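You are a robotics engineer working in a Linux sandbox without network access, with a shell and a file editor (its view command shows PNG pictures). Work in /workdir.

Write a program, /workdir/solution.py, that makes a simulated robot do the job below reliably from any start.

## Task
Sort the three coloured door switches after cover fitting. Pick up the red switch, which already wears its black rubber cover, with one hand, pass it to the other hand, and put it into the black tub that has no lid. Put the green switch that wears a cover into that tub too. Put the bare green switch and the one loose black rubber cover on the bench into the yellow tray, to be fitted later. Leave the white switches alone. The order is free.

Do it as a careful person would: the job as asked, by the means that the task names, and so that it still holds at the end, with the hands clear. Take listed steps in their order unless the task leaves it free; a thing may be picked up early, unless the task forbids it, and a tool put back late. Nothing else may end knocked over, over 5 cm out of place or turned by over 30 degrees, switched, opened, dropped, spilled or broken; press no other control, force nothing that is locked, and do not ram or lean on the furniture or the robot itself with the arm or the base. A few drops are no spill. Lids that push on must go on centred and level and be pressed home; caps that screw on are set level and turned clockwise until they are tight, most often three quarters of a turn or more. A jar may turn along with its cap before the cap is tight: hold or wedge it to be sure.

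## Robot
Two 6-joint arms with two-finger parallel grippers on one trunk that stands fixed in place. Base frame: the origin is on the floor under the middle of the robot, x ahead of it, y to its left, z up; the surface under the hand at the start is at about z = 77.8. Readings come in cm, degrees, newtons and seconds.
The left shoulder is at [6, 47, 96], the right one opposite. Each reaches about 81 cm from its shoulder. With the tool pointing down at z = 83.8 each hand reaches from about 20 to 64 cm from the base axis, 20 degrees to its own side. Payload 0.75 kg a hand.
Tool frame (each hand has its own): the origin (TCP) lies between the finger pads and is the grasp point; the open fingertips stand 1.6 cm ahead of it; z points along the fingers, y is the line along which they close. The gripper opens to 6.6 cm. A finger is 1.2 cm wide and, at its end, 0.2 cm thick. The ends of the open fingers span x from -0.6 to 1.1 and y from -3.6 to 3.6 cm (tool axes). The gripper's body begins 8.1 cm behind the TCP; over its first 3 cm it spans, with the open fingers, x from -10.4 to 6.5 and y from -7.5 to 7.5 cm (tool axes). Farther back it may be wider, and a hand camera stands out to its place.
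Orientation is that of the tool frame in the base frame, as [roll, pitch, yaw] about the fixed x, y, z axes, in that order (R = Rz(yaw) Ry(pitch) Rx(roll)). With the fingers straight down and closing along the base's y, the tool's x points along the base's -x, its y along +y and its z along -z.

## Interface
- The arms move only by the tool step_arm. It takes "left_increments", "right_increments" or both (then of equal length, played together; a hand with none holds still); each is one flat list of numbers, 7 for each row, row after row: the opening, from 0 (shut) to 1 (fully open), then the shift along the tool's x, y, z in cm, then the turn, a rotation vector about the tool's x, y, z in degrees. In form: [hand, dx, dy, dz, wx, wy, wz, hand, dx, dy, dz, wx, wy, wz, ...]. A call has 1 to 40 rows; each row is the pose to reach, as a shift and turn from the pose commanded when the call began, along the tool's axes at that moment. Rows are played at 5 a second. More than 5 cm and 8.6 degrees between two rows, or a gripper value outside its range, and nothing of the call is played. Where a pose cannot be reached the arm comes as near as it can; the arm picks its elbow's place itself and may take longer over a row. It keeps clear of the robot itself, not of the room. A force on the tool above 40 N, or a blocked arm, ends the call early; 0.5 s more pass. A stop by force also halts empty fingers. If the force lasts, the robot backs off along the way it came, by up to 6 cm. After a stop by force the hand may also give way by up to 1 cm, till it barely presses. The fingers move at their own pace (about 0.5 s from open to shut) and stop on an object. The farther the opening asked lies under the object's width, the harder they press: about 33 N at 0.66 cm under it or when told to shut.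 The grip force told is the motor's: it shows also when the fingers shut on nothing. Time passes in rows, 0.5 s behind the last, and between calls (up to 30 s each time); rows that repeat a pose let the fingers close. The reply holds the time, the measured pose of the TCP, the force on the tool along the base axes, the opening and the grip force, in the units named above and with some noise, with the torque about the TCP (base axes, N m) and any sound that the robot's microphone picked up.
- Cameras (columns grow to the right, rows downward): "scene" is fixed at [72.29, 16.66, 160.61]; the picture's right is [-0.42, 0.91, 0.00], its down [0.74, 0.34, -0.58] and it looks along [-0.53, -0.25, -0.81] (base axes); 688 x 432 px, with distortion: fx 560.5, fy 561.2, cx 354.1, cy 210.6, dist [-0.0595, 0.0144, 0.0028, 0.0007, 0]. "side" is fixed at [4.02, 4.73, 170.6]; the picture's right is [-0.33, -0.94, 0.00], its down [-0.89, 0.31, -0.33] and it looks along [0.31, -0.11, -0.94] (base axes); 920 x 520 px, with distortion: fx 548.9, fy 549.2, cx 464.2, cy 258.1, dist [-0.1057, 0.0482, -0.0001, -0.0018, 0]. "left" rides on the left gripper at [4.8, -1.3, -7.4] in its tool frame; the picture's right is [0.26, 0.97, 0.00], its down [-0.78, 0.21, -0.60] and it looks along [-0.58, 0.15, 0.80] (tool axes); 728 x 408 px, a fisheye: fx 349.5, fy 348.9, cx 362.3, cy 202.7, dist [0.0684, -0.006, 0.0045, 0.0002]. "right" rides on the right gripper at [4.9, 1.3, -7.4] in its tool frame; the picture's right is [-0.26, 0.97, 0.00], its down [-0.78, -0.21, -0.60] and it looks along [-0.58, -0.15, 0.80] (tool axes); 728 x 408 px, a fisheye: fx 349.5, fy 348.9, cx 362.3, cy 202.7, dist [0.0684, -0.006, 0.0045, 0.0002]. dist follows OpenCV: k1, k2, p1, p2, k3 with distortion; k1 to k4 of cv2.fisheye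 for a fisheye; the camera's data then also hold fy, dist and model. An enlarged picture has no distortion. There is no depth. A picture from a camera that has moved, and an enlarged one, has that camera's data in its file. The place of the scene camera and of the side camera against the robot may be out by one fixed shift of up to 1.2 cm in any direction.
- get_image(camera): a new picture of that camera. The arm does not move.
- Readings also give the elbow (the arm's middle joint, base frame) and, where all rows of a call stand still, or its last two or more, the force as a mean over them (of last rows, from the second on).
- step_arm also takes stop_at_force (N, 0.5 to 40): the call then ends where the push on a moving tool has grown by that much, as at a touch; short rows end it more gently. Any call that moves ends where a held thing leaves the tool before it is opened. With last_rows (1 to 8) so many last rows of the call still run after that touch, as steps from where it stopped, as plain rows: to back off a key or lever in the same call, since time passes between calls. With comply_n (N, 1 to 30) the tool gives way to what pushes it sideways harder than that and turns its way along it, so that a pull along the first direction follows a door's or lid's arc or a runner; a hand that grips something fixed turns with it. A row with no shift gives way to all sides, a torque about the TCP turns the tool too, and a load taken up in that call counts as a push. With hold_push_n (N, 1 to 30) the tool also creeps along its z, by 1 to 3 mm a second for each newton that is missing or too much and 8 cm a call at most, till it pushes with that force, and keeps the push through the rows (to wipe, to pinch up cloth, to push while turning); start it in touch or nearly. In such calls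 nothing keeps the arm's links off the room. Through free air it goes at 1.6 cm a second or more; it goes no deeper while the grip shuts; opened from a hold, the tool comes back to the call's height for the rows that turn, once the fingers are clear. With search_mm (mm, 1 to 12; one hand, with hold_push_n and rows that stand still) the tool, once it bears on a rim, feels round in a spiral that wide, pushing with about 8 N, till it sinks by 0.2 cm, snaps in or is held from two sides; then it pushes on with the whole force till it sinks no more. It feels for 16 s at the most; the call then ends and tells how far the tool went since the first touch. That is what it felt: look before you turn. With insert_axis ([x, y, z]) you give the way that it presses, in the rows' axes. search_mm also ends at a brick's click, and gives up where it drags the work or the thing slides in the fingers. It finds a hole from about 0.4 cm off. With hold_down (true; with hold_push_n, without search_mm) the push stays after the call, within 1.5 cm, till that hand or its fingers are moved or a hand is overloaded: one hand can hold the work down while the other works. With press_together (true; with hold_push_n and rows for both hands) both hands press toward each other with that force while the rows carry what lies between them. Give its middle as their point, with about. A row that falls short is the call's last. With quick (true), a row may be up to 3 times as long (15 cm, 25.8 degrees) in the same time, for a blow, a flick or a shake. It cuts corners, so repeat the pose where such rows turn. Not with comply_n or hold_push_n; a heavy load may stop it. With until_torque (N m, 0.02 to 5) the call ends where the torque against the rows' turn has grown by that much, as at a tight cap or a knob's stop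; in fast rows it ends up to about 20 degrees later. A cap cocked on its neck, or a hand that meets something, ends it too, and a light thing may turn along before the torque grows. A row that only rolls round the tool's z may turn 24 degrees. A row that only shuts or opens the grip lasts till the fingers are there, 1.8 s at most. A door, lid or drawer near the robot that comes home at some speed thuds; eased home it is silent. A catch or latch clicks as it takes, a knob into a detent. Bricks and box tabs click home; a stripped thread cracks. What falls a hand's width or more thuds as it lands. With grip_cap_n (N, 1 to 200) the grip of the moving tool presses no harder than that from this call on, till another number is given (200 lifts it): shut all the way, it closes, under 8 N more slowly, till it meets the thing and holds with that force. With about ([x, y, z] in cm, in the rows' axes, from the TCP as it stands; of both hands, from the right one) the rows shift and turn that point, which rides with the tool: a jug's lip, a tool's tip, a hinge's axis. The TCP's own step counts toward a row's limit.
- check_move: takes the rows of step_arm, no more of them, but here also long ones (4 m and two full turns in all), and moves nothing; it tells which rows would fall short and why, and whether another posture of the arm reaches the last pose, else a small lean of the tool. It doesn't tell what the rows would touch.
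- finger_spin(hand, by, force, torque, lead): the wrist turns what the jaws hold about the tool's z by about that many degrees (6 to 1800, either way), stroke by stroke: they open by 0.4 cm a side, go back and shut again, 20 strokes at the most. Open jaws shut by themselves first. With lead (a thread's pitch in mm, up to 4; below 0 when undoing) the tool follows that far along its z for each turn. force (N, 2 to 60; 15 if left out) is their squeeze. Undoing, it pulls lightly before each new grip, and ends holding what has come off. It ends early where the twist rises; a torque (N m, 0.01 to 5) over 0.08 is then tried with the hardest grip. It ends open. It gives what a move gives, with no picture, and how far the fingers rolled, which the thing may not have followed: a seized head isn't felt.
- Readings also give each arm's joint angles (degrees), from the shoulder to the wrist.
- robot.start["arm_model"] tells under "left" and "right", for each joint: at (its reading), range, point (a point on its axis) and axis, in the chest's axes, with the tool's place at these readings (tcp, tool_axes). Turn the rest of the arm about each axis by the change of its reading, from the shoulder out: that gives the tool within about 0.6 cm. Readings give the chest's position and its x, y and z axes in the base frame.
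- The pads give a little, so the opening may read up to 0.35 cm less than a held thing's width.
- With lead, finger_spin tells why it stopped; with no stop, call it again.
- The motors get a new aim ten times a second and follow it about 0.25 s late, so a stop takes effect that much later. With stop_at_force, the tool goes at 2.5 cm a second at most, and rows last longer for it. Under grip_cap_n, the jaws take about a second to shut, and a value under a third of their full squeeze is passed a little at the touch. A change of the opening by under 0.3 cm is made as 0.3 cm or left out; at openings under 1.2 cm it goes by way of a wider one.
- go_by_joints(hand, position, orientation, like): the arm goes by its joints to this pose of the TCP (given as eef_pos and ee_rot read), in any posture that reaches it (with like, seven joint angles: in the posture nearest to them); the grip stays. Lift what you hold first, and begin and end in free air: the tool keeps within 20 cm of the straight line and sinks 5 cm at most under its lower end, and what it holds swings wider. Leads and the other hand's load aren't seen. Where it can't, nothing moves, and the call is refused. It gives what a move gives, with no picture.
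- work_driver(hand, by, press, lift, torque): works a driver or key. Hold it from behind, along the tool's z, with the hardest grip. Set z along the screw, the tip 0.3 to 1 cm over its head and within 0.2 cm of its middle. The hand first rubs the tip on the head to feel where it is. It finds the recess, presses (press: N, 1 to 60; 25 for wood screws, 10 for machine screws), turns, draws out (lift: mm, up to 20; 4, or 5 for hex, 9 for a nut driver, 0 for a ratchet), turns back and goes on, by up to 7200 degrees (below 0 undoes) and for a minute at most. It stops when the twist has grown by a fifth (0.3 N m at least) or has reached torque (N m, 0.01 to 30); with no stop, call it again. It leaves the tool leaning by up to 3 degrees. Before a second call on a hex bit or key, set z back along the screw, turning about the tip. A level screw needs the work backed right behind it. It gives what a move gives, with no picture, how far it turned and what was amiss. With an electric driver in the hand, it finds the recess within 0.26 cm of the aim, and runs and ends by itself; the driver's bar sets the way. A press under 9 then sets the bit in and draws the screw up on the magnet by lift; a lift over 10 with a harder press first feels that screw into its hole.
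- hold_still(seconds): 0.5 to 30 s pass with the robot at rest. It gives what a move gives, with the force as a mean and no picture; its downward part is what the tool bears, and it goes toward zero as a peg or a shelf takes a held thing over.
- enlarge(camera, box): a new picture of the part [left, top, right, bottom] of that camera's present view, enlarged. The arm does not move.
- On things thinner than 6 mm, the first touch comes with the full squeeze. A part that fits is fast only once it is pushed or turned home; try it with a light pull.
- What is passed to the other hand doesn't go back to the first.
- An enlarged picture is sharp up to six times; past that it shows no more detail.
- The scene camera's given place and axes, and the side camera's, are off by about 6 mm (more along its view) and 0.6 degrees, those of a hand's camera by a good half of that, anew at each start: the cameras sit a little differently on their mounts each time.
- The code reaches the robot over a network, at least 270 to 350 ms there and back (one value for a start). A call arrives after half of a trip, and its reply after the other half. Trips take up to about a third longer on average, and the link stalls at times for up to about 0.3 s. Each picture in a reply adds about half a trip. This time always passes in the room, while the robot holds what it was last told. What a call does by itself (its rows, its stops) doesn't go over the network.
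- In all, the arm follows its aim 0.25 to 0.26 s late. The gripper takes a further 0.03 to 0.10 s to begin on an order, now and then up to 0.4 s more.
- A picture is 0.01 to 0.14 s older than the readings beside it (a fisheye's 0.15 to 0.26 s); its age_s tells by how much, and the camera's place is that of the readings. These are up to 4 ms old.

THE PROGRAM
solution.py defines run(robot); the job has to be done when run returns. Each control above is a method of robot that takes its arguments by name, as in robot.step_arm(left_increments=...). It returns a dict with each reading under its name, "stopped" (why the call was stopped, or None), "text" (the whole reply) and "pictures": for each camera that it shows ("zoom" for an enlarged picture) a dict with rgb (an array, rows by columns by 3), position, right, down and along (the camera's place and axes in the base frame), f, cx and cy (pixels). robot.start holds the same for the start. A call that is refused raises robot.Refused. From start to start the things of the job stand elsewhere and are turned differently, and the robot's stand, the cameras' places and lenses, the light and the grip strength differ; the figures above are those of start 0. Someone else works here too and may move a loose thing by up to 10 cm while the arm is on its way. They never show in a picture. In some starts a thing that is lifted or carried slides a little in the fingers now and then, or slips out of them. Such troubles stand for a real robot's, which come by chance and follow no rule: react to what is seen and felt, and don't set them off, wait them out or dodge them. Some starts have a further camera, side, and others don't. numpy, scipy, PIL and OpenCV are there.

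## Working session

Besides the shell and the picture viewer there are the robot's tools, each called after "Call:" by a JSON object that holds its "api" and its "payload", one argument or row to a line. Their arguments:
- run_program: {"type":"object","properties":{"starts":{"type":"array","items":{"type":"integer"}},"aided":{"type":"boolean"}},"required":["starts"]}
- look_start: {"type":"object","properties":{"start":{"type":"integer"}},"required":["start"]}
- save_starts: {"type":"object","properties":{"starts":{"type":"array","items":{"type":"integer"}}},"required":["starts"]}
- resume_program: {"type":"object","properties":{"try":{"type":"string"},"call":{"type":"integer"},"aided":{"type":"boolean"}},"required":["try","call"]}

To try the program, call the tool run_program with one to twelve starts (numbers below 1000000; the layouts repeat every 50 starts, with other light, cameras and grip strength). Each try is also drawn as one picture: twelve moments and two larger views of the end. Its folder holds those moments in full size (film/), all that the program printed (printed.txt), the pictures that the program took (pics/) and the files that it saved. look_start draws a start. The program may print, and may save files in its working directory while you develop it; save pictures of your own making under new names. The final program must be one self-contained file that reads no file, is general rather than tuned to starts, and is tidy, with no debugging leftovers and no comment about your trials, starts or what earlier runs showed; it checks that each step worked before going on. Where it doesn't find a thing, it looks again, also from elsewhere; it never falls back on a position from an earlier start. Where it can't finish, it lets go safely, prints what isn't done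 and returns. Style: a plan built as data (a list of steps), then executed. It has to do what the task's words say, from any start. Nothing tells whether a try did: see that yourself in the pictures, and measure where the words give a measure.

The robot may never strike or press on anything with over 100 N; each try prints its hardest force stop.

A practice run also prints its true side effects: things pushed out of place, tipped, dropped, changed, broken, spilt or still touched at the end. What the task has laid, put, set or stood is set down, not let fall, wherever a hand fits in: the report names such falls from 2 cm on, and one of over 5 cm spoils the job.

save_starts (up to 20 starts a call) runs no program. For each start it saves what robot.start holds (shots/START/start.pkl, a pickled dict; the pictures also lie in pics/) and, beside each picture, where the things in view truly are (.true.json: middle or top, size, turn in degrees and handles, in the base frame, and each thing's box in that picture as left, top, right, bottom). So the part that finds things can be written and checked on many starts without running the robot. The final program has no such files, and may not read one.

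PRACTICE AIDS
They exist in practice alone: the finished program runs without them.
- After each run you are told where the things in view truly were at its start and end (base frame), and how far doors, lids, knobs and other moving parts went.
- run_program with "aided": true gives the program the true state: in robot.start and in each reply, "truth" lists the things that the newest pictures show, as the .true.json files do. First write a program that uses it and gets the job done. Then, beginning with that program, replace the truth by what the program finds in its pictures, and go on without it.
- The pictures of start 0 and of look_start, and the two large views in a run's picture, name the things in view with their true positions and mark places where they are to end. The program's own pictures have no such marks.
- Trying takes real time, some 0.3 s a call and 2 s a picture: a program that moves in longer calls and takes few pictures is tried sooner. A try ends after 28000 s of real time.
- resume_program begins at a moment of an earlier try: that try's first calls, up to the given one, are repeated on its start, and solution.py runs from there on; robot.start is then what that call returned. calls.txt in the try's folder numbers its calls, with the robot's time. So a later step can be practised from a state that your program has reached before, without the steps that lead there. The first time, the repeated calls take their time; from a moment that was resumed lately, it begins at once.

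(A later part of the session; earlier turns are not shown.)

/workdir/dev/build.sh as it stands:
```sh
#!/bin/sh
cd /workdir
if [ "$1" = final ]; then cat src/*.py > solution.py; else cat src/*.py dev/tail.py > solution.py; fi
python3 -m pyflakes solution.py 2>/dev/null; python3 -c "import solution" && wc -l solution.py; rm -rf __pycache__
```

```bash
cd /workdir && sh dev/build.sh && wc -l src/*.py solution.py && cat src/a_geometry.py src/b_vision.py
```

```text
1550 solution.py
   248 src/a_geometry.py
   376 src/b_vision.py
   267 src/c_robot.py
   189 src/d_planning.py
   388 src/e_job.py
  1550 solution.py
  3018 total
"""Sort the three coloured door switches and the loose rubber cover.

The job is a list of steps (build_plan) that Job.execute works through. Things are found by their
colour and then measured by fitting their outline in the hand cameras, so every grasp is aimed
relative to the fingers and not by the arm's readings alone. Units are cm and degrees; a pose is a
4 x 4 matrix, in the base frame unless its name says otherwise.
"""
import copy
import functools
import itertools
from collections import Counter, defaultdict, namedtuple

import cv2
import numpy as np
from numpy.linalg import inv, norm
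from scipy.ndimage import map_coordinates
from scipy.spatial import ConvexHull, cKDTree
from scipy.spatial.transform import Rotation

BENCH_Z = 77.8
WORK_AREA = ((21.0, 60.0), (-46.0, 50.0))  # x and y limits within which things are sought
X, Y, Z = np.eye(3)
FINGERS_DOWN = np.diag([-1.0, 1.0, -1.0])


class Failed(Exception):
    """A step did not work; the message says what was seen or felt."""


# ---------------------------------------------------------------- geometry

def pose(axes=np.eye(3), origin=(0, 0, 0)):
    result = np.eye(4)
    result[:3, :3], result[:3, 3] = axes, origin
    return result


def unit(vector):
    return np.asarray(vector, float) / norm(vector)


def turn(rotation_vector):
    return Rotation.from_rotvec(rotation_vector, degrees=True).as_matrix()


def turn_between(start, end):
    """Rotation vector that takes the orientation of one pose to that of another."""
    return Rotation.from_matrix(end[:3, :3] @ start[:3, :3].T).as_rotvec(degrees=True)


def align(start, end):
    """Smallest rotation that takes one direction to another."""
    return Rotation.align_vectors([unit(end)], [unit(start)])[0].as_matrix()


def angle(first, second):
    return np.degrees(np.arccos(np.clip(unit(first) @ unit(second), -1, 1)))


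def place(where, points):
    return np.asarray(points, float) @ where[:3, :3].T + where[:3, 3]


def shifted(where, shift):
    return pose(where[:3, :3], where[:3, 3] + shift)


def backed_off(tool, distance):
    return shifted(tool, -distance * tool[:3, 2])


def ramp(values, zero, one):
    return np.clip((values - zero) / (one - zero), 0, 1)


def in_work_area(point):
    return all(low <= value <= high for value, (low, high) in zip(point, WORK_AREA))


# ---------------------------------------------------------------- shapes

def box(xs, ys, zs):
    return np.array(list(itertools.product(xs, ys, zs)), float)


def arc(centre, radius, start, end, count):
    angles = np.radians(np.linspace(start, end, count))
    return np.array(centre) + radius * np.column_stack([np.cos(angles), np.sin(angles)])


def rounded_rectangle(length, width, radius):
    x, y = length / 2 - radius, width / 2 - radius
    corners = [(x, y), (-x, y), (-x, -y), (x, -y)]
    return np.vstack([arc(c, radius, 90 * i, 90 * i + 90, 5) for i, c in enumerate(corners)])


def stack(axis, *layers):
    """Corners of a convex solid, from (flat outline, height along the axis) layers."""
    return np.vstack([np.insert(flat, axis, height, axis=1) for flat, height in layers])


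def along_loop(corners, spacing):
    """Evenly spaced points round a closed polygon."""
    loop = np.vstack([corners, corners[:1]])
    run = np.r_[0, np.cumsum(norm(np.diff(loop, axis=0), axis=1))]
    marks = np.arange(min(spacing, run[-1]) / 2, run[-1], spacing)
    return np.column_stack([np.interp(marks, run, column) for column in loop.T])


def along_edges(corners, spacing):
    """Points on the edges of a convex solid."""
    return np.vstack([corners] + [along_loop(corners[face], spacing)
                                  for face in ConvexHull(corners).simplices])


Grip = namedtuple("Grip", "name point axis width")


class Shape:
    """Convex pieces of named materials, the ways the thing can lie, and where it can be gripped.

    Switches and covers have x along the tab toward the plunger and y out along the plunger.
    """

    def __init__(self, pieces, colour, downs=(), grips=()):
        self.pieces, self.colour, self.downs, self.grips = pieces, colour, downs, grips
        self.corners = np.vstack([corners for _, corners in pieces])
        self.centre = (self.corners.min(0) + self.corners.max(0)) / 2
        self.size = norm(np.ptp(self.corners, axis=0))
        surface = np.vstack([along_edges(corners, 0.3) for _, corners in pieces])
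        self.surface = surface[np.unique(np.round(surface / 0.25), axis=0, return_index=True)[1]]

    def lying(self, down, yaw, spot):
        """Pose of the thing at rest on the bench, its middle over the spot."""
        axes = turn(Z * yaw) @ align(down, -Z)
        x, y, _ = np.asarray(spot) - axes @ self.centre
        return pose(axes, (x, y, BENCH_Z - (self.corners @ axes[2]).min()))


def plunger_ring(radius, height):
    return arc((1.4, 0), radius, 0, 337.5, 16), height


def switch_body(colour, top):
    return [(colour, box((0.83, 2.09), (-2.38, top), (-0.68, 0.68))),
            (colour, box((0.52, 0.83), (-1.49, top), (-0.67, 0.67))),
            (colour, box((-0.3, 0.52), (-1.77, top), (-0.59, 0.59)))]


def cover_pieces():
    flat = np.vstack([arc((-1.39, 0), 1.11, 90, 270, 11), arc((2.08, -0.69), 0.42, -90, 0, 4),
                      arc((2.08, 0.69), 0.42, 0, 90, 4)])
    waist = plunger_ring(0.54, 1.53)
    return [("black", stack(1, (flat, 0), (flat, 0.69))),
            ("black", stack(1, plunger_ring(0.69, 0.69), plunger_ring(1.1, 0.98), waist)),
            ("black", stack(1, waist, plunger_ring(0.48, 1.97)))]


BODY_GRIPS = (Grip("body", (0.9, -1.15, 0), X, 2.4), Grip("body", (1.35, -1.5, 0), Z, 1.35))
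TAB_GRIPS = (Grip("tab", (-1.55, 0.35, 0), Y, 0.7), Grip("tab", (-1.3, 0.35, 0), Z, 2.2))
SWITCH_DOWNS = (Z, -Z, (-0.53, -0.85, 0), (-0.35, 0.94, 0), (1, -0.12, 0))


def metal_plate(back, front):
    outline = np.vstack([arc((-1.4, 0), 0.85, 90, 270, 9), [(2.25, -0.85), (2.25, 0.85)]])
    return "metal", stack(1, (outline, back), (outline, front))


def covered_switch(colour):
    pieces = switch_body(colour, -0.02) + [metal_plate(-0.015, -0.005)] + cover_pieces()
    return Shape(pieces, colour, SWITCH_DOWNS, BODY_GRIPS + TAB_GRIPS)


def bare_switch(colour):
    pieces = switch_body(colour, 0.13) + [
        metal_plate(0.13, 0.3),
        (colour, box((0.03, 2.12), (0.3, 0.41), (-0.71, 0.71))),
        ("black", stack(1, plunger_ring(0.27, 0.41), plunger_ring(0.27, 1.57)))]
    return Shape(pieces, colour, SWITCH_DOWNS, BODY_GRIPS)


def loose_cover():
    grips = (Grip("middle", (0, 0.35, 0), Z, 2.2), Grip("tab", (-1.0, 0.35, 0), Y, 0.7),
             Grip("ends", (0, 0.35, 0), X, 5.0))
    return Shape(cover_pieces(), "black", (-Y, (-0.35, 0.94, 0), Z, -Z), grips)


class Container(Shape):
    """An open box with rounded corners; its origin is the middle of its underside."""

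    def __init__(self, colour, length, width, height, radius, taper, floor):
        self.half, self.height, self.floor = np.array([length, width]) / 2, height, floor
        self.rim = rounded_rectangle(length, width, radius)
        self.base = rounded_rectangle(length - 2 * taper, width - 2 * taper, radius)
        super().__init__([(colour, stack(2, (self.base, 0), (self.rim, height)))], colour)
        self.surface = stack(2, *[(along_loop(self.base + (self.rim - self.base) * share, 0.6),
                                   share * height) for share in np.linspace(0, 1, 7)])

    def depth_inside(self, where, points):
        """How far points lie inside the rim, seen from above; negative outside."""
        return (self.half - np.abs(place(inv(where), points)[..., :2])).min(-1)


PARTS = {"red switch": covered_switch("red"), "covered green switch": covered_switch("green"),
         "bare green switch": bare_switch("green"), "loose cover": loose_cover()}
CONTAINERS = {"tub": Container("black", 18.9, 14.5, 6.4, 3.0, 0.6, 0.3),
              "tray": Container("yellow", 17.0, 12.0, 4.5, 1.5, 0.3, 0.4)}
SHAPES = {**PARTS, **CONTAINERS}

FULL_OPENING = 6.6
FINGERTIP = np.array([0.42, 0.0, 1.55])  # middle of the fingers' ends, in the tool frame
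BLADE = np.array([(-0.07, 0, 1.49), (0.9, 0.02, 1.53), (-0.07, 0.19, 1.49), (0.9, 0.19, 1.53),
                  (-3.16, 0.85, -7), (1.9, 0.5, -3.3), (1.85, 2.31, -3.3), (0, 2.8, -7)])
SHOULDER = stack(1, *[(np.vstack([arc((1.4, -4.7), 1.2, -60, 120, 7), [(1.6, -8), (-3, -8)]]), y)
                      for y in (0.85, 2.85)])
PALM = box((-10.4, 6.5), (-7.5, 7.5), (-20, -8.1))
JAW_ROOM = 1.9  # how much wider than a part the fingers come round it
RELEASE_ROOM = 1.3  # and how much wider they leave it


def both_fingers(corners, opening):
    return [(corners + Y * opening / 2) * (1, side, 1) for side in (-1, 1)]


def finger_pieces(opening):
    return both_fingers(BLADE, opening) + both_fingers(SHOULDER, opening)


class Gripper:
    """The space that a hand takes up at one opening, in its tool frame."""

    def __init__(self, opening):
        self.pieces = finger_pieces(opening) + [PALM]
        self.corners = np.vstack(self.pieces)
        self.faces = [np.unique(ConvexHull(p).equations.round(4), axis=0) for p in self.pieces]

    @staticmethod
    @functools.lru_cache(maxsize=None)
    def at(opening):
        return Gripper(min(opening, FULL_OPENING))

    def gap(self, tool, points):
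        """Distance from the hand to the nearest of the points (never more than the true one)."""
        local = place(inv(tool), points)
        return min((local @ f[:, :3].T + f[:, 3]).max(1).min(initial=99) for f in self.faces)

    def surface(self):
        return np.vstack([along_edges(piece, 0.8) for piece in self.pieces])


# ---------------------------------------------------------------- pictures

def camera_pose(picture):
    axes = np.column_stack([picture["right"], picture["down"], picture["along"]])
    return pose(Rotation.from_matrix(axes).as_matrix(), picture["position"])


def white_balance(picture):
    """Channel gains that make the bright, nearly grey surfaces of a picture grey."""
    pixels = picture["rgb"].reshape(-1, 3).astype(float)
    top = pixels.max(1)
    grey = pixels[(np.ptp(pixels, axis=1) < 0.22 * top) & (top > np.median(top)) & (top < 250)]
    white = np.median(grey, axis=0) if len(grey) > 500 else np.ones(3)
    return white.mean() / white


class View:
    """A picture with its camera; `hidden` marks the pixels that the robot itself covers."""

    def __init__(self, picture, gains):
        self.pose = camera_pose(picture)
        self.focal = np.array([picture["f"], picture.get("fy", picture["f"])], float)
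        self.middle = np.array([picture["cx"], picture["cy"]], float)
        self.fisheye = picture.get("model") == "fisheye"
        self.dist = np.array(picture.get("dist", np.zeros(5)), float)
        self.rgb = cv2.GaussianBlur((picture["rgb"] * gains).astype(np.float32), (0, 0), 0.8)
        self.level = max(np.percentile(self.rgb.max(2), 85), 60)
        self.hidden = np.zeros(self.rgb.shape[:2], np.uint8)
        self.maps = {}

    def shrunk(self, factor):
        small = copy.copy(self)
        small.rgb = cv2.resize(self.rgb, None, fx=factor, fy=factor, interpolation=cv2.INTER_AREA)
        small.hidden = cv2.resize(self.hidden, small.rgb.shape[1::-1],
                                  interpolation=cv2.INTER_NEAREST)
        small.focal, small.middle = self.focal * factor, (self.middle + 0.5) * factor - 0.5
        small.maps = {}
        return small

    def local(self, points):
        return (np.asarray(points, float) - self.pose[:3, 3]) @ self.pose[:3, :3]

    def project(self, points):
        x, y, z = np.moveaxis(self.local(points), -1, 0)
        k = self.dist
        if self.fisheye:
            radius = np.hypot(x, y) + 1e-9
            off = np.arctan2(radius, z)
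            gain = off * np.polyval([k[3], k[2], k[1], k[0], 1], np.minimum(off, 1.5) ** 2) / radius
            x, y = x * gain, y * gain
        else:
            x, y = x / np.maximum(z, 0.3), y / np.maximum(z, 0.3)
            square = np.minimum(x * x + y * y, 1.5)
            gain = np.polyval([k[4], k[1], k[0], 1], square)
            x, y = (x * gain + 2 * k[2] * x * y + k[3] * (square + 2 * x * x),
                    y * gain + 2 * k[3] * x * y + k[2] * (square + 2 * y * y))
        return np.stack([x, y], -1) * self.focal + self.middle

    def ray(self, pixel):
        undistort = cv2.fisheye.undistortPoints if self.fisheye else cv2.undistortPoints
        flat = undistort(((pixel - self.middle) / self.focal).reshape(1, 1, 2), np.eye(3), self.dist)
        return self.pose[:3, :3] @ unit(np.r_[flat.ravel(), 1])

    def at_height(self, pixel, height):
        ray, eye = self.ray(pixel), self.pose[:3, 3]
        return eye + ray * (height - eye[2]) / min(ray[2], -1e-3)

    def scale(self, point):
        """Pixels per cm at a point."""
        local = self.local(point)
        return self.focal[0] / (norm(local) if self.fisheye else max(local[2], 1))

    def sample(self, image, pixels, outside=0):
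        return map_coordinates(image, [pixels[..., 1], pixels[..., 0]], cval=outside,
                               order=0 if image.dtype == np.uint8 else 1)

    def hide(self, solids):
        for points in solids:
            points = points[self.local(points)[:, 2] > 0.3]
            if len(points) > 2:
                hull = cv2.convexHull(np.round(self.project(points)).astype(np.int32))
                cv2.fillConvexPoly(self.hidden, hull, 1)
        self.hidden = cv2.dilate(self.hidden, np.ones((7, 7), np.uint8))

    def contrast(self, material):
        """A picture that steps up where the material begins."""
        if material not in self.maps:
            r, g, b = np.moveaxis(self.rgb / self.level, -1, 0)
            self.maps[material] = {
                "red": lambda: r - np.maximum(g, b), "green": lambda: g - np.maximum(r, b),
                "yellow": lambda: np.minimum(r, g) - b,
                "black": lambda: -np.maximum(np.maximum(r, g), b)}[material]()
        return self.maps[material]

    def likeness(self, material):
        """How much each pixel looks like the material, from 0 to 1."""
        key = material, "likeness"
        if key not in self.maps:
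            bright = -self.contrast("black")
            purity = self.contrast(material) / (bright + 0.08)
            if material == "black":
                tint = np.ptp(self.rgb, axis=2) / self.level
                self.maps[key] = ramp(bright, 0.65, 0.4) * ramp(tint, 0.2, 0.1)
            elif material == "red":
                self.maps[key] = ramp(purity, 0.15, 0.3) * (1 - self.likeness("yellow"))
            else:
                self.maps[key] = ramp(purity, 0.1, 0.25)
        return self.maps[key]

    def votes(self, material):
        """+1 where the material is seen, -1 where something else is, 0 where nothing can be."""
        likeness = self.likeness(material)
        seen = (self.hidden == 0) | ((likeness > 0.5) & (material != "black"))
        return ((2 * likeness - 1) * seen).astype(np.float32)


# ---------------------------------------------------------------- fitting outlines

LABELS = {"black": 1, "metal": 2, "red": 3, "green": 3, "yellow": 3}
BLACK, METAL, COLOURED = 1, 2, 3
Border = namedtuple("Border", "points pixels normals cues")
Fit = namedtuple("Fit", "pose score seen")


def draw(pieces, where, view):
    """Paint the pieces' labels as the view would show them; also give each piece's outline."""
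    labels = np.zeros_like(view.hidden)
    eye = place(inv(where), view.pose[:3, 3])[1]
    spacing = 4 / view.scale(where[:3, 3])
    loops = []
    for material, corners in sorted(pieces, key=lambda p: -np.abs(p[1][:, 1] - eye).min()):
        local = view.local(place(where, corners))
        flat = (local[:, :2] / np.maximum(local[:, 2:], 0.3)).astype(np.float32)
        hull = corners[cv2.convexHull(flat, returnPoints=False)[:, 0]]
        loop = along_loop(hull, spacing)
        polygon = view.project(place(where, loop if view.fisheye and len(loop) > 40 else hull))
        cv2.fillPoly(labels, [np.round(polygon * 16).astype(np.int32)], LABELS[material], shift=4)
        loops.append((LABELS[material], loop))
    return labels, loops


def border(shape, where, view):
    """Points where an edge should show. Cues: 0 colour ends, 1 colour begins, 2 black ends."""
    labels, loops = draw(shape.pieces, where, view)
    found = []
    for label, points in loops:
        pixels = view.project(place(where, points))
        step = np.roll(pixels, -1, 0) - np.roll(pixels, 1, 0)
        normals = step[:, ::-1] * (1, -1) / (norm(step, axis=1, keepdims=True) + 1e-9)
        inner = view.sample(labels, pixels - 2 * normals)
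        outer = view.sample(labels, pixels + 2.5 * normals, outside=label)
        cues = np.where(label == COLOURED, 0, np.where(outer == COLOURED, 1, 2))
        keep = (inner == label) & (outer != label) & ((cues < 2) | (inner + outer == BLACK))
        found.append([a[keep] for a in (points, pixels, normals, cues)])
    return Border(*map(np.concatenate, zip(*found))), labels


def find_edges(edge, colour, view, reach):
    """Offset along the normal to the best edge within reach (pixels), and that edge's strength."""
    offsets = np.arange(-np.ceil(reach) - 2, np.ceil(reach) + 3)
    lines = edge.pixels[:, None] + edge.normals[:, None] * offsets[:, None]
    profile = view.sample(view.contrast(colour), lines, np.nan)
    profile[edge.cues == 1] *= -1
    profile[edge.cues == 2] = view.sample(view.contrast("black"), lines[edge.cues == 2], np.nan)
    profile[view.sample(view.hidden, lines) > 0] = np.nan
    drop, offsets = np.nan_to_num(profile[:, :-2] - profile[:, 2:]), offsets[1:-1]
    best = 1 + np.argmax((drop * np.exp(-0.7 * (offsets / reach) ** 2))[:, 1:-1], axis=1)
    before, peak, after = (drop[np.arange(len(best)), best + i] for i in (-1, 0, 1))
    fine = np.clip(0.5 * (before - after) / np.minimum(before - 2 * peak + after, -1e-6), -1, 1)
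    in_sight = view.sample(view.hidden, edge.pixels, outside=1) == 0
    return offsets[best] + fine, ramp(peak, 0.02, 0.12) * in_sight


def nudged(where, pivot, step):
    """The pose turned by step[:3] about one of its own points and shifted by step[3:]."""
    point = place(where, pivot)
    return pose(turn(step[:3]), point + step[3:]) @ shifted(where, -point)


def edge_equations(edge, colour, where, pivot, view, reach):
    """Weighted linear equations for the nudge that lays a border on the picture's edges."""
    offsets, strength = find_edges(edge, colour, view, reach)
    moved = [view.project(place(nudged(where, pivot, step), edge.points)) for step in np.eye(6) / 100]
    slopes = np.stack([((m - edge.pixels) * edge.normals).sum(1) * 100 for m in moved], axis=1)
    weights = strength / np.sqrt(1 + (3 * offsets / reach) ** 2) / max(reach / 3, 1)
    return slopes * weights[:, None], offsets * weights


def solve_nudge(equations, where, expected, pivot, doubt):
    """Least squares over the edges and over the expected pose, whose spread is `doubt`."""
    pull = np.r_[turn_between(where, expected), place(expected, pivot) - place(where, pivot)]
    rows = np.vstack([slopes for slopes, _ in equations] + [np.diag(3 / np.array(doubt))])
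    wants = np.concatenate([offsets for _, offsets in equations] + [3 * pull / doubt])
    return nudged(where, pivot, np.linalg.lstsq(rows, wants, rcond=None)[0])


def refine(shape, expected, view, doubt, reach=0.35):
    where, scale = expected, view.scale(place(expected, shape.centre))
    for share in (1, 1, 0.8, 0.6, 0.5, 0.4, 0.3, 0.25, 0.2, 0.2):
        edge, _ = border(shape, where, view)
        if len(edge.points) < 12:
            break
        equations = edge_equations(edge, shape.colour, where, shape.centre, view,
                                   max(reach * share * scale, 2.5))
        where = solve_nudge([equations], where, expected, shape.centre, doubt)
    return rate(shape, where, view)


def rate(shape, where, view):
    """Score from 0 to 1 for how well the picture bears a pose out, and the share that is seen."""
    edge, labels = border(shape, where, view)
    scale = view.scale(place(where, shape.centre))
    slack = max(0.01 * shape.size * scale, 1.5)
    beyond = edge.pixels + edge.normals * 2 * slack
    black = view.likeness("black")
    on_black = np.minimum(*(view.sample(black, p) for p in (beyond, 2 * edge.pixels - beyond))) > 0.8
    offsets, strength = find_edges(edge, shape.colour, view, 2.5 * slack)
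    sharp = (np.abs(offsets) < slack) & (strength > 0.3)
    in_sight = np.maximum(*(view.sample(view.hidden, p, 1) for p in (edge.pixels, beyond))) == 0
    telling = in_sight & (sharp | ~(on_black & (edge.cues == 2)))
    if telling.sum() < 12:
        return Fit(where, 0.0, 0.0)
    score, visible = sharp[telling].mean(), view.hidden == 0
    if shape.colour != "black":
        near = cv2.dilate(labels, np.ones((int(scale * 1.5) + 1,) * 2, np.uint8)) > 0
        drawn, shown = labels[near & visible] == COLOURED, view.likeness(shape.colour)[near & visible]
        score *= np.minimum(drawn, shown).sum() / max(np.maximum(drawn, shown).sum(), 1)
    if not isinstance(shape, Container):
        wrong = (1 - black)[(labels == BLACK) & visible].sum() + black[(labels == METAL) & visible].sum()
        score *= 1 - wrong / max(((labels > 0) & visible).sum(), 1)
    length = sum(len(loop) for _, loop in draw(shape.pieces, where, view)[1])
    return Fit(where, score, telling.sum() / (length if len(shape.pieces) == 1 else len(telling)))


def slide_to_match(shape, where, view, reach):
    """Shift a pose across the line of sight to where its painted areas agree best."""
    centre = place(where, shape.centre)
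    scale, pixel = view.scale(centre), view.project(centre)
    labels, _ = draw(shape.pieces, where, view)
    size, play = 2 * int(0.7 * shape.size * scale) + 1, int(reach * scale)
    x, y = np.round(pixel).astype(int)

    def window(image, side):
        shift = np.float32([[1, 0, side // 2 - x], [0, 1, side // 2 - y]])
        return cv2.warpAffine(image, shift, (side, side), flags=cv2.INTER_NEAREST)

    labels = window(labels, size)
    halo = cv2.dilate(labels, np.ones((7, 7), np.uint8)) > 0
    stencils = {"black": (labels == BLACK) - 0.7 * (halo & (labels == 0))}
    if shape.colour != "black":
        stencils[shape.colour] = 2.0 * (labels == COLOURED) - (halo & (labels != COLOURED))
    agreement = 0
    for material, stencil in stencils.items():
        likeness = window(view.votes(material), size + 2 * play)
        inside, outside = np.maximum(stencil, 0), np.minimum(stencil, 0)
        agreement += cv2.matchTemplate(likeness, inside.astype(np.float32), cv2.TM_CCORR)
        agreement += cv2.matchTemplate(np.maximum(likeness, 0), outside.astype(np.float32), cv2.TM_CCORR)
    _, best, _, corner = cv2.minMaxLoc(agreement)
    eye = view.pose[:3, 3]
    moved = eye + view.ray(pixel + corner - play) * norm(centre - eye)
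    return best, shifted(where, moved - centre)


def coarse(view, point):
    return view.shrunk(min(1.0, 13 / view.scale(point)))


def merit(fit):
    """Ranks fits to one picture: an outline that hides in black areas counts for less."""
    return fit.score * (0.3 + 0.7 * fit.seen)


def grounded(shape, fit, view):
    """Slide a fit along the line of sight onto the bench; a long way there speaks against it."""
    sight = place(fit.pose, shape.centre) - view.pose[:3, 3]
    share = (BENCH_Z - place(fit.pose, shape.corners)[:, 2].min()) / sight[2]
    return Fit(shifted(fit.pose, share * sight), fit.score * np.exp(-(share / 0.15) ** 2), fit.seen)


def measure_lying(shape, spot, view):
    """Best fit of a part that lies near a spot, whichever way it is turned."""
    small, doubt = coarse(view, spot), (4, 4, 10, 2, 2, 1)
    fits = []
    for down in shape.downs:
        guesses = [slide_to_match(shape, shape.lying(down, yaw, spot), small, 2.0)
                   for yaw in range(0, 360, 15)]
        guesses = [guess for _, guess in sorted(guesses, key=lambda g: -g[0])]
        runner_up = next(g for g in guesses if norm(turn_between(g, guesses[0])) > 50)
        fits += [refine(shape, guess, view, doubt) for guess in (guesses[0], runner_up)]
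    fits.sort(key=lambda fit: -merit(grounded(shape, fit, view)))
    fits += [refine(shape, fit.pose, view, doubt) for fit in fits[:2]]
    return max((grounded(shape, fit, view) for fit in fits), key=merit)


def measure_again(shape, expected, view, reach=1.5):
    """Fit a part whose pose is roughly known."""
    _, guess = slide_to_match(shape, expected, coarse(view, expected[:3, 3]), reach)
    return max((refine(shape, start, view, (4, 4, 4, 0.7, 0.7, 0.7)) for start in (expected, guess)),
               key=merit)


def sits_on_switch(cover, view):
    """Whether a switch's body, of any colour, shows behind a cover that does not lie flat."""
    if angle(cover[:3, 1], Z) < 15:
        return False
    labels, _ = draw(PARTS["red switch"].pieces, cover, view)
    width = int(2 * view.scale(cover[:3, 3])) + 1
    body, ring = labels == COLOURED, (cv2.dilate(labels, np.ones((width, width))) > 0) & (labels == 0)
    if not body.any():
        return True
    return norm(np.median(view.rgb[body], axis=0) - np.median(view.rgb[ring], axis=0)) > 0.2 * view.level


def spots_of(colour, view):
    """Places on the bench where a patch of a part's size shows, the most promising first."""
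    likeness = view.likeness(colour) * (view.hidden == 0 if colour == "black" else 1)
    _, patches, stats, middles = cv2.connectedComponentsWithStats((likeness > 0.5).astype(np.uint8))
    clutter = np.maximum(likeness, 5 * np.maximum(view.likeness("red"), view.likeness("green")))
    least, most, longest = (3.5, 17, 7.5) if colour == "black" else (1.0, 13, 6.5)
    found = []
    for i in np.flatnonzero(stats[1:, 4] > 12) + 1:
        spot = view.at_height(middles[i], BENCH_Z + 1)
        scale = view.scale(spot)
        area, extent = stats[i, 4] / scale ** 2, stats[i, 2:4].max() / scale
        if in_work_area(spot) and least < area < most and extent < longest:
            distance = cv2.distanceTransform((patches != i).astype(np.uint8), cv2.DIST_L2, 3) / scale
            doubt = (clutter[(distance > 0) & (distance < 1.5)].sum() if colour == "black"
                     else -view.contrast(colour)[patches == i].sum())
            found.append((doubt / scale ** 2, spot))
    return [spot for _, spot in sorted(found, key=lambda pair: pair[0])]


def measure_container(shape, view):
    """Search the whole work area for a container, then fit its outline."""
    (x0, x1), (y0, y1) = WORK_AREA
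    cell, margin = 0.5, 14
    xs, ys = np.arange(x0 - margin, x1 + margin, cell), np.arange(y0 - margin, y1 + margin, cell)
    grid = np.stack(np.meshgrid(xs, ys, [BENCH_Z], indexing="ij"), -1)[:, :, 0]
    votes = view.votes(shape.colour)
    low, high = (view.sample(votes, view.project(grid + Z * z)) for z in (0, shape.height))
    offsets = np.mgrid[-margin:margin + cell:cell, -margin:margin + cell:cell].transpose(1, 2, 0)
    allowed = (grid[..., 0] > x0 + 6) & (grid[..., 0] < x1) & (grid[..., 1] > y0) & (grid[..., 1] < y1)
    guesses = []
    for yaw in range(0, 180, 10):
        depth = (shape.half - np.abs(offsets @ turn(Z * yaw)[:2, :2])).min(-1)
        lip, base, ring = ((depth > a) & (depth < b) for a, b in ((0.2, 2), (0.8, 3), (-2.5, -0.5)))
        agreement = (cv2.filter2D(high, -1, lip / lip.sum() - ring / ring.sum())
                     + cv2.filter2D(low, -1, base / base.sum())) * allowed
        best = np.unravel_index(agreement.argmax(), agreement.shape)
        guesses.append((agreement[best], pose(turn(Z * yaw), grid[best])))
    guesses.sort(key=lambda g: -g[0])
    fits = [refine(shape, guess, view, (1, 1, 20, 5, 5, 0.3), reach=2.0) for _, guess in guesses[:3]]
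    return max(fits, key=merit)


def calibrate_on_fingers(sights):
    """Where the fingers really are for a hand camera, from (view in the tool frame, opening) pairs.

    Gives that pose and the share of the fingers' edges which bear it out.
    """
    where, eye = np.eye(4), sights[0][0].pose[:3, 3]
    for reach in (50, 40, 30, 25, 20, 15, 12, 10, 8, 6, 4, 4):
        equations, sharp = [], []
        for view, opening in sights:
            blades = Shape([("black", blade) for blade in both_fingers(BLADE, opening)], "black")
            edge, _ = border(blades, where, view)
            x, _, z = edge.points.T
            modelled = (z > -2.2) | ((z > -5.5) & (x < 0.3 * z))
            edge = Border(*(a[modelled] for a in edge))
            equations.append(edge_equations(edge, "black", where, eye, view, reach))
            offsets, strength = find_edges(edge, "black", view, reach)
            sharp.append((np.abs(offsets) < 1.5) & (strength > 0.3))
        where = solve_nudge(equations, where, np.eye(4), eye, (0.5, 0.5, 0.5, 1, 1, 1))
    return where, np.concatenate(sharp).mean()
```

```bash
cd /workdir && cat src/c_robot.py src/d_planning.py
```

```text
# ---------------------------------------------------------------- arms and cameras

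JOINT_LIMITS = np.array([(-120, 140), (-98, 66), (24, 155), (-140, 140), (6, 123), (-173, 173)]).T
JOINT_PLAY = np.array([0.5, 1.9, 0.9, 0.5, 0.5, 0.5])  # what friction swallows at a reversal
TRAVEL_Z = BENCH_Z + 9.0  # a hand and its load cross the bench above this, clear of every rim
GRIP_FORCE = 18
Load = namedtuple("Load", "part pose width")  # the pose is in the tool frame


class Chain:
    """Kinematics of one arm, from the model that the robot reports."""

    def __init__(self, start, hand):
        model = start["arm_model"][hand]
        chest = pose(np.transpose(start["chest axes"]), start["chest position"])
        self.used = np.ptp(model["range"], axis=1) > 0
        self.rest = np.array(model["at"])[self.used]
        self.points = place(chest, model["point"])[self.used]
        self.axes = np.array([unit(chest[:3, :3] @ a) for a in np.array(model["axis"])[self.used]])
        axes = Rotation.from_matrix(np.transpose(model["tool_axes"])).as_matrix()
        self.tool = chest @ pose(axes, model["tcp"])
        self.shoulder, elbow, wrist = self.points[[1, 2, 4]]
        self.wrist = place(inv(self.tool), wrist)
        self.span = 0.995 * (norm(elbow - self.shoulder) + norm(wrist - elbow))

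    def forward(self, joints):
        """The tool's pose, and the point and axis of each joint."""
        link, points, axes = np.eye(4), [], []
        spins = turn(self.axes * (joints - self.rest)[:, None])
        for point, axis, spin in zip(self.points, self.axes, spins):
            points.append(place(link, point))
            axes.append(link[:3, :3] @ axis)
            link = link @ pose(spin, point - spin @ point)
        return link @ self.tool, np.array(points), np.array(axes)

    def approach(self, target, joints):
        """The joints nearest to the given ones that reach a pose, and by how much they miss it."""
        for _ in range(25):
            tool, points, axes = self.forward(joints)
            error = np.r_[target[:3, 3] - tool[:3, 3], 20 * np.radians(turn_between(tool, target))]
            if norm(error) < 0.005:
                break
            slopes = np.hstack([np.cross(axes, tool[:3, 3] - points), 20 * axes])
            step = np.degrees(np.linalg.solve(slopes @ slopes.T + np.eye(6) / 50, slopes @ error))
            joints = joints + step * min(1, 20 / np.abs(step).max())
        return joints, norm(error)

    def within_span(self, target):
        return norm(place(target, self.wrist) - self.shoulder) < self.span

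    def solve(self, target):
        """Joints for a pose with the elbow up and the wrist unflipped, or None."""
        if not self.within_span(target):
            return None
        tool, _, axes = self.forward(self.rest)
        seed = self.rest + np.eye(6)[5] * (turn_between(tool, target) @ axes[5])
        joints, miss = self.approach(target, seed)
        joints = (joints + 180) % 360 - 180
        within = np.array_equal(joints, np.clip(joints, *JOINT_LIMITS))
        return joints if within and miss < 0.05 else None

    def strain(self, *targets):
        """Cost of working near a limit or with the arm stretched; infinite if out of reach."""
        worst = 0
        for target in targets:
            joints = self.solve(target)
            if joints is None:
                return np.inf
            worst = max(worst, 4 * ramp(np.abs(JOINT_LIMITS - joints).min(), 24, 0) ** 2,
                        8 * ramp(joints[2], 66, 38) ** 2)
        return worst


class Arm:
    """One arm with its gripper. Moves make up for the joints' friction and check where they end."""

    def __init__(self, robot, hand):
        self.robot, self.hand, self.chain = robot, hand, Chain(robot.start, hand)
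        self.opening, self.load, self.slack = FULL_OPENING, None, np.zeros(6)
        self.read(robot.start)
        side = np.sign(self.chain.shoulder[1])
        self.parking = pose(FINGERS_DOWN, (30, 34 * side, BENCH_Z + 28))

    def read(self, reply):
        axes = Rotation.from_euler("xyz", reply[f"{self.hand}_ee_rot"], degrees=True).as_matrix()
        self.tool = pose(axes, reply[f"{self.hand}_eef_pos"])
        self.angles = np.array(reply[f"{self.hand}_joint angles"])[self.chain.used]
        self.width = reply[f"{self.hand}_gripper_width"]

    def joints(self):
        return self.chain.approach(self.tool, self.angles)[0]

    def solids(self):
        """Convex solids that together enclose the arm."""
        _, points, _ = self.chain.forward(self.angles)
        links = [np.vstack([end + box(*[(-5, 5)] * 3) for end in points[list(ends)]])
                 for ends in ((1, 2), (2, 4), (4, 5))]
        return links + [place(self.tool, piece) for piece in finger_pieces(self.width) + [PALM]]

    def raised(self, tool):
        """The pose lifted until the hand and its load are at travel height."""
        points = Gripper.at(self.opening if self.load is None else self.load.width).corners
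        if self.load:
            points = np.vstack([points, place(self.load.pose, PARTS[self.load.part].corners)])
        return shifted(tool, Z * max(TRAVEL_Z - place(tool, points)[:, 2].min(), 0))

    def send(self, rows):
        value = self.opening / FULL_OPENING
        flat = [round(float(number), 4) for row in rows for number in (value, *row)]
        reply = self.robot.step_arm(**{f"{self.hand}_increments": flat}, grip_cap_n=GRIP_FORCE)
        self.read(reply)
        return reply["stopped"]

    def lost_load(self):
        return self.load is not None and self.width < 0.45 * self.load.width

    def set_opening(self, opening):
        """Open to a width, or with 0 shut the fingers, and wait till they rest."""
        self.opening, before = min(opening, FULL_OPENING), np.inf
        for _ in range(4):
            if min(abs(self.width - before), abs(self.width - self.opening)) < 0.1:
                return
            before = self.width
            self.send([np.zeros(6)] * 3)

    def release(self):
        width, self.load = self.load.width, None
        self.set_opening(width + RELEASE_ROOM)

    def joint_path(self, target, pace):
        """Rows of joints that carry the TCP along a straight line, easing in and out."""
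        start, goal = self.joints(), self.chain.solve(target)
        if goal is None:
            raise Failed(f"the {self.hand} hand cannot reach {target[:3, 3].round(1)}")
        line = target[:3, 3] - self.tool[:3, 3]
        blend = [self.chain.forward(start + (goal - start) * s)[0] for s in np.linspace(0, 1, 9)]
        swing = 8 * max(norm(turn_between(a, b)) for a, b in zip(blend, blend[1:]))
        count = int(1.5 * max(norm(line) / pace, swing / 4.5)) + 2
        path = []
        for time in np.linspace(0, 1, count + 1)[1:]:
            share = time * time * (3 - 2 * time)
            joints = start + (goal - start) * share
            way = pose(self.chain.forward(joints)[0][:3, :3], self.tool[:3, 3] + line * share)
            path.append(self.chain.approach(way, joints)[0])
        return path + path[-1:]

    def follow(self, path):
        """Play rows of joints, each led by the slack that its joint has to take up."""
        start = self.joints()
        slacks = [self.slack]
        for step in np.diff([start] + path, axis=0):
            slacks.append(np.clip(slacks[-1] + 15 * step, -JOINT_PLAY / 2, JOINT_PLAY / 2))
        aims = np.array([start] + path) + slacks
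        origin = inv(self.chain.forward(aims[0])[0])
        steps = [origin @ self.chain.forward(aim)[0] for aim in aims[1:]]
        stopped = self.send([np.r_[step[:3, 3], turn_between(np.eye(4), step)] for step in steps])
        now = self.joints()
        row = np.argmin(norm(aims - slacks - now, axis=1)) if stopped else -1
        stuck = np.clip(aims[row] - now, -JOINT_PLAY / 2, JOINT_PLAY / 2)
        self.slack = np.where(np.abs(now - start) > 0.3, slacks[row], stuck)
        if self.lost_load():
            raise Failed(f"the {self.load.part} has left the {self.hand} hand")
        if stopped:
            raise Failed(f"the {self.hand} arm was stopped: {stopped}")

    def miss(self, target):
        return max(norm(target[:3, 3] - self.tool[:3, 3]), norm(turn_between(self.tool, target)) / 6)

    def move(self, target, pace=2.8, tolerance=0.7, passes=3):
        for _ in range(passes):
            if self.miss(target) < tolerance:
                return
            path = self.joint_path(target, pace)
            for first in range(0, len(path), 34):
                self.follow(path[first:first + 34])
            if self.miss(target) > 2.5:
                raise Failed(f"the {self.hand} hand ends {self.miss(target):.1f} cm off its aim")

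    def ease_to(self, target):
        """One slow move. If something stops the hand short, take the push off and say so."""
        way = unit(target[:3, 3] - self.tool[:3, 3])
        self.follow(self.joint_path(target, 0.6))
        short = (target[:3, 3] - self.tool[:3, 3]) @ way
        if short > 0.28:
            self.send([np.r_[-short * way @ self.tool[:3, :3], 0, 0, 0]] * 2)
        return short > 0.28

    def rise(self):
        self.move(self.raised(self.tool), pace=1.8, tolerance=1.0)

    def withdraw(self):
        """Rise from wherever the hand is, forgetting a load that is gone."""
        self.send([np.zeros(6)])
        if self.lost_load():
            self.load = None
        self.rise()

    def travel(self, target, bend=None):
        """Rise, cross the bench (by way of a bend, if given) and come down to the target."""
        self.rise()
        if bend is not None:
            self.move(self.raised(pose(self.tool[:3, :3], bend)), tolerance=1.5)
        self.move(self.raised(target), tolerance=1.0)
        self.move(target, pace=1.8)

    def park(self):
        if self.miss(self.parking) > 2:
            self.travel(self.parking)


class Camera:
    """A fixed camera. Its views mask the arms."""

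    def __init__(self, robot, name, arms):
        self.robot, self.name, self.arms = robot, name, arms
        self.gains = white_balance(robot.start["pictures"][name])
        self.lens = View(robot.start["pictures"][name], self.gains)

    def develop(self, picture):
        view = View(picture, self.gains)
        view.hide([solid for arm in self.arms for solid in arm.solids()])
        return view

    def view(self):
        return self.develop(self.robot.get_image(camera=self.name)["pictures"][self.name])

    def close_view(self, point, radius=5.0):
        """An enlarged view round a point."""
        size = np.array(self.lens.hidden.shape[::-1])
        half = int(np.clip(radius * self.lens.scale(point), 30, size.min() / 2))
        middle = np.clip(self.lens.project(point), half, size - half).astype(int)
        corners = [int(value) for value in (*(middle - half), *(middle + half))]
        view = self.develop(self.robot.enlarge(camera=self.name, box=corners)["pictures"]["zoom"])
        return view.shrunk(min(1.0, 70 / view.scale(point)))


class HandCamera(Camera):
    """The camera on a hand. Its place on the mount is found from how it sees the fingers."""

    def __init__(self, robot, arm, other):
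        super().__init__(robot, arm.hand, [other])
        self.arm = arm
        self.told_mount = self.mount = inv(arm.tool) @ self.lens.pose
        self.finger_sights = [(copy.copy(self.lens), arm.width)]

    def calibrate(self):
        picture = self.robot.get_image(camera=self.name)["pictures"][self.name]
        self.finger_sights.append((View(picture, self.gains), self.arm.width))
        for view, _ in self.finger_sights:
            view.pose = self.told_mount
        fingers, support = calibrate_on_fingers(self.finger_sights)
        self.mount = inv(fingers) @ self.told_mount
        return support

    def develop(self, picture):
        self.arm.tool = camera_pose(picture) @ inv(self.told_mount)
        view = View(picture, self.gains)
        view.pose = self.arm.tool @ self.mount
        view.hide([place(self.arm.tool, along_edges(piece, 0.5))
                   for piece in finger_pieces(self.arm.width)])
        return view

    def close_view(self, point, radius=5.0):
        self.lens.pose = self.arm.tool @ self.mount
        return super().close_view(point, radius)


# ---------------------------------------------------------------- choosing poses for the hands

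PAD_X = 0.3  # the middle line of the finger pads, along the tool's x
BITE = 0.9  # how far the fingertips reach past a grip point
TIP_CLEARANCE = 0.15  # between the fingertips and the surface under a part
LOOK_DISTANCE = 12
Grasp = namedtuple("Grasp", "grip pose")  # the tool's pose in the part's frame


def cheapest(options, further_costs):
    """The best of (cost, option) pairs and its whole cost; None if there is no possible one.

    further_costs(option) yields more costs, which are worked out only while the option can win.
    """
    best, least = None, np.inf
    for cost, option in sorted(options, key=lambda pair: pair[0]):
        if cost >= least:
            break
        for cost in itertools.accumulate(further_costs(option), initial=cost):
            if cost >= least:
                break
        else:
            best, least = option, cost
    return best, least


def crowding(gap, wanted):
    return np.inf if gap < 0.2 else 6 * ramp(gap, wanted, 0) ** 2


def looking_at(point, axes, distance=LOOK_DISTANCE):
    """Tool pose from which the hand camera sees a point in the clear, ahead of the fingers."""
    return pose(axes, point - axes @ (-0.2 * distance, 0, distance))


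def leaning_hands(tilts, yaws):
    """(tilt, tool axes) for fingers that point down or lean in one of eight directions."""
    for tilt, yaw in itertools.product(tilts, yaws):
        for heading in range(0, 360, 45) if tilt else [0]:
            yield tilt, turn(turn(Z * heading) @ X * tilt) @ turn(Z * yaw) @ FINGERS_DOWN


def plan_look(arm, point, distance):
    options = [(tilt / 15 + norm(turn_between(arm.tool, pose(axes))) / 180,
                looking_at(point, axes, distance))
               for tilt, axes in leaning_hands((0, 15, 30, 40), range(0, 360, 90))]
    return cheapest(options, lambda tool: [arm.chain.strain(arm.raised(tool))])[0]


def grasp_along(grip, across, along):
    axes = np.column_stack([np.cross(across, along), across, along])
    return Grasp(grip, pose(axes, grip.point - axes @ (PAD_X, 0, FINGERTIP[2] - BITE)))


def awkwardness(shape, grasp):
    """Cost of fingers that meet the part off the grip, may hit it coming in, or hide it."""
    _, point, axis, width = grasp.grip
    wider = shape.surface[np.abs((shape.surface - point) @ axis) > width / 2 + 0.15]
    closed = Gripper.at(width).gap(grasp.pose, wider)
    opened = Gripper.at(width + JAW_ROOM).gap(grasp.pose, shape.surface)
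    hidden = ramp(place(inv(grasp.pose), shape.centre)[0], 0, -1.5)
    return 5 * max(0.3 - closed, 0) + crowding(opened, 1.0) + hidden


def repeats(grasp, failed):
    """How many of the failed grasps are like this one."""
    return sum(norm(turn_between(grasp.pose, other.pose)) < 12 for other in failed)


def resting_down(shape, where):
    """The way down in a lying part's own frame: its nearest resting side's, if that is near."""
    down = where[:3, :3].T @ -Z
    nearest = min(shape.downs, key=lambda side: angle(side, down))
    return unit(nearest) if angle(nearest, down) < 12 else down


def grasps_from_above(shape, where, names):
    """(cost, grasp) pairs for a lying part, with the fingertips just clear of the surface."""
    down = resting_down(shape, where)
    floor = (shape.corners @ down).max()
    leans = (0, 12, -12, 24, -24, 35, -35)
    for grip, side, lean in itertools.product(shape.grips, (1, -1), leans):
        across = side * grip.axis
        if grip.name in names and abs(across @ down) < 0.6:
            along = turn(across * lean) @ unit(down - across * (across @ down))
            grasp = grasp_along(grip, across, along)
            tips = place(grasp.pose, Gripper.at(grip.width + JAW_ROOM).corners)
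            lift = max((tips @ down).max() - floor + TIP_CLEARANCE, 0) / (along @ down)
            if lift < BITE + 0.25:
                cost = names[grip.name] + (angle(along, down) / 20) ** 2 + lift
                yield cost, Grasp(grip, backed_off(grasp.pose, lift))


def plan_grasp(arm, shape, where, names, obstacles, failed):
    """Best grasp of a lying part among the named grips (name: cost), unlike those that failed."""
    def further_costs(grasp):
        tool, hand = where @ grasp.pose, Gripper.at(grasp.grip.width + JAW_ROOM)
        way = [tool, backed_off(tool, 3), backed_off(tool, 6), shifted(tool, 3 * Z)]
        look = looking_at(place(where, shape.centre), tool[:3, :3])
        yield repeats(grasp, failed) + norm(turn_between(arm.tool, tool)) / 300
        yield awkwardness(shape, grasp)
        yield crowding(min(hand.gap(step, obstacles) for step in way), 1.6)
        yield arm.chain.strain(tool, arm.raised(tool), look)

    return cheapest(grasps_from_above(shape, where, names), further_costs)


def plan_set_down(arm, spots, walls, neighbours):
    """Tool pose that lays the load on one of the (cost, floor point) spots, as flat as can be."""
    shape, hand = PARTS[arm.load.part], Gripper.at(arm.load.width + RELEASE_ROOM)
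    corners, centre = place(arm.load.pose, shape.corners), place(arm.load.pose, shape.centre)
    body = place(arm.load.pose, shape.surface[::12])
    wall_tree, neighbour_tree = cKDTree(walls[:, :2]), cKDTree(neighbours[:, :2])
    options = []
    for tilt, axes in leaning_hands((0, 12, 24, 34), range(0, 360, 30)):
        offset = axes @ centre
        offset[2] = (np.vstack([corners, hand.corners]) @ axes[2]).min()
        drop = centre @ axes[2] - offset[2]
        cost = 1.5 * drop + (tilt / 30) ** 2 + norm(turn_between(arm.tool, pose(axes))) / 200
        options += [(cost + extra, pose(axes, spot - offset)) for extra, spot in spots]

    def further_costs(tool):
        yield 0 if arm.chain.within_span(shifted(tool, 9 * Z)) else np.inf
        outline = place(tool, body)[:, :2]
        yield crowding(wall_tree.query(outline)[0].min(), 3.0)
        yield 5 * ramp(neighbour_tree.query(outline)[0].min(), 1.5, 0) ** 2
        yield 5 * ramp(hand.gap(tool, neighbours), 1.5, 0) ** 2
        yield 2.5 * crowding(min(hand.gap(shifted(tool, z * Z), walls) for z in (0, 3)), 2.8)
        yield arm.chain.strain(tool, shifted(tool, 9 * Z))

    return cheapest(options, further_costs)


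def spots_inside(container, where, empty):
    """Floor points of a container; the first part is best laid off the middle, to leave room."""
    length, width = container.half - 4
    return [(empty * max(3 - abs(x), 0), place(where, (x, y, container.floor)))
            for x in np.linspace(-length, length, 7) for y in np.linspace(-width, width, 5)]


def plan_meeting(giver, taker, spots, obstacles, failed):
    """Where the giver holds its load out, and the taker's grasp: the hands meet in a V."""
    load, shape = giver.load, PARTS[giver.load.part]
    holding, giver_hand = inv(load.pose), Gripper.at(load.width + RELEASE_ROOM)
    in_the_way = place(holding, giver_hand.surface())
    grasps = []
    for grip, side, roll in itertools.product(BODY_GRIPS, (1, -1), range(0, 360, 15)):
        grasp = grasp_along(grip, side * grip.axis, turn(grip.axis * roll) @ Y)
        along, spread = grasp.pose[:3, 2], angle(grasp.pose[:3, 2], holding[:3, 2])
        if 70 < spread < 125:
            hand = Gripper.at(grip.width + JAW_ROOM)
            boot_first = 4 * max(along[1], 0)
            cost = awkwardness(shape, grasp) + crowding(hand.gap(grasp.pose, in_the_way), 1.2)
            grasps.append((cost + boot_first + abs(spread - 90) / 30 + repeats(grasp, failed), grasp))
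    sideways = unit(giver.chain.shoulder - taker.chain.shoulder)
    options = []
    for cost, grasp in sorted(grasps, key=lambda pair: pair[0])[:4]:
        giving, taking = holding[:3, 2], grasp.pose[:3, 2]
        for heading, lean in itertools.product((0, 20, -20), (0, 12, -12)):
            level = Rotation.align_vectors([-Z, sideways], [unit(giving + taking), unit(taking - giving)])
            axes = turn(Z * heading) @ turn(X * lean) @ level[0].as_matrix()
            for extra, spot in spots:
                part = giver.raised(pose(axes, spot - axes @ shape.centre) @ holding) @ load.pose
                options.append((cost + extra + (abs(heading) + abs(lean)) / 40, (part, grasp)))

    def further_costs(option):
        part, grasp = option
        giving, taking = part @ holding, part @ grasp.pose
        gap = min(giver_hand.gap(giving, obstacles), Gripper.at(FULL_OPENING).gap(taking, obstacles))
        yield crowding(gap, 2.5)
        yield giver.chain.strain(giving, backed_off(giving, 7))
        yield taker.chain.strain(taking, looking_at(part[:3, 3], taking[:3, :3]))

    return cheapest(options, further_costs)


def plan_bend(start, end, container, where):
    """A point to go by so that a load stays away from above a container; None if there is no need."""
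    def cost(bend):
        way = np.vstack([np.linspace(start, bend, 12), np.linspace(bend, end, 12)])
        return (norm(bend - start) + norm(end - bend)
                + 4 * max(container.depth_inside(where, way).max() + 5, 0))

    corners = place(where, box(*[(-half - 5, half + 5) for half in container.half], [0]))
    bends = [np.r_[corner[:2], start[2]] for corner in corners if corner[0] > min(start[0], end[0]) - 1]
    best = min([start] + bends, key=cost)
    return best if cost(best) < cost(start) - 1 else None
```

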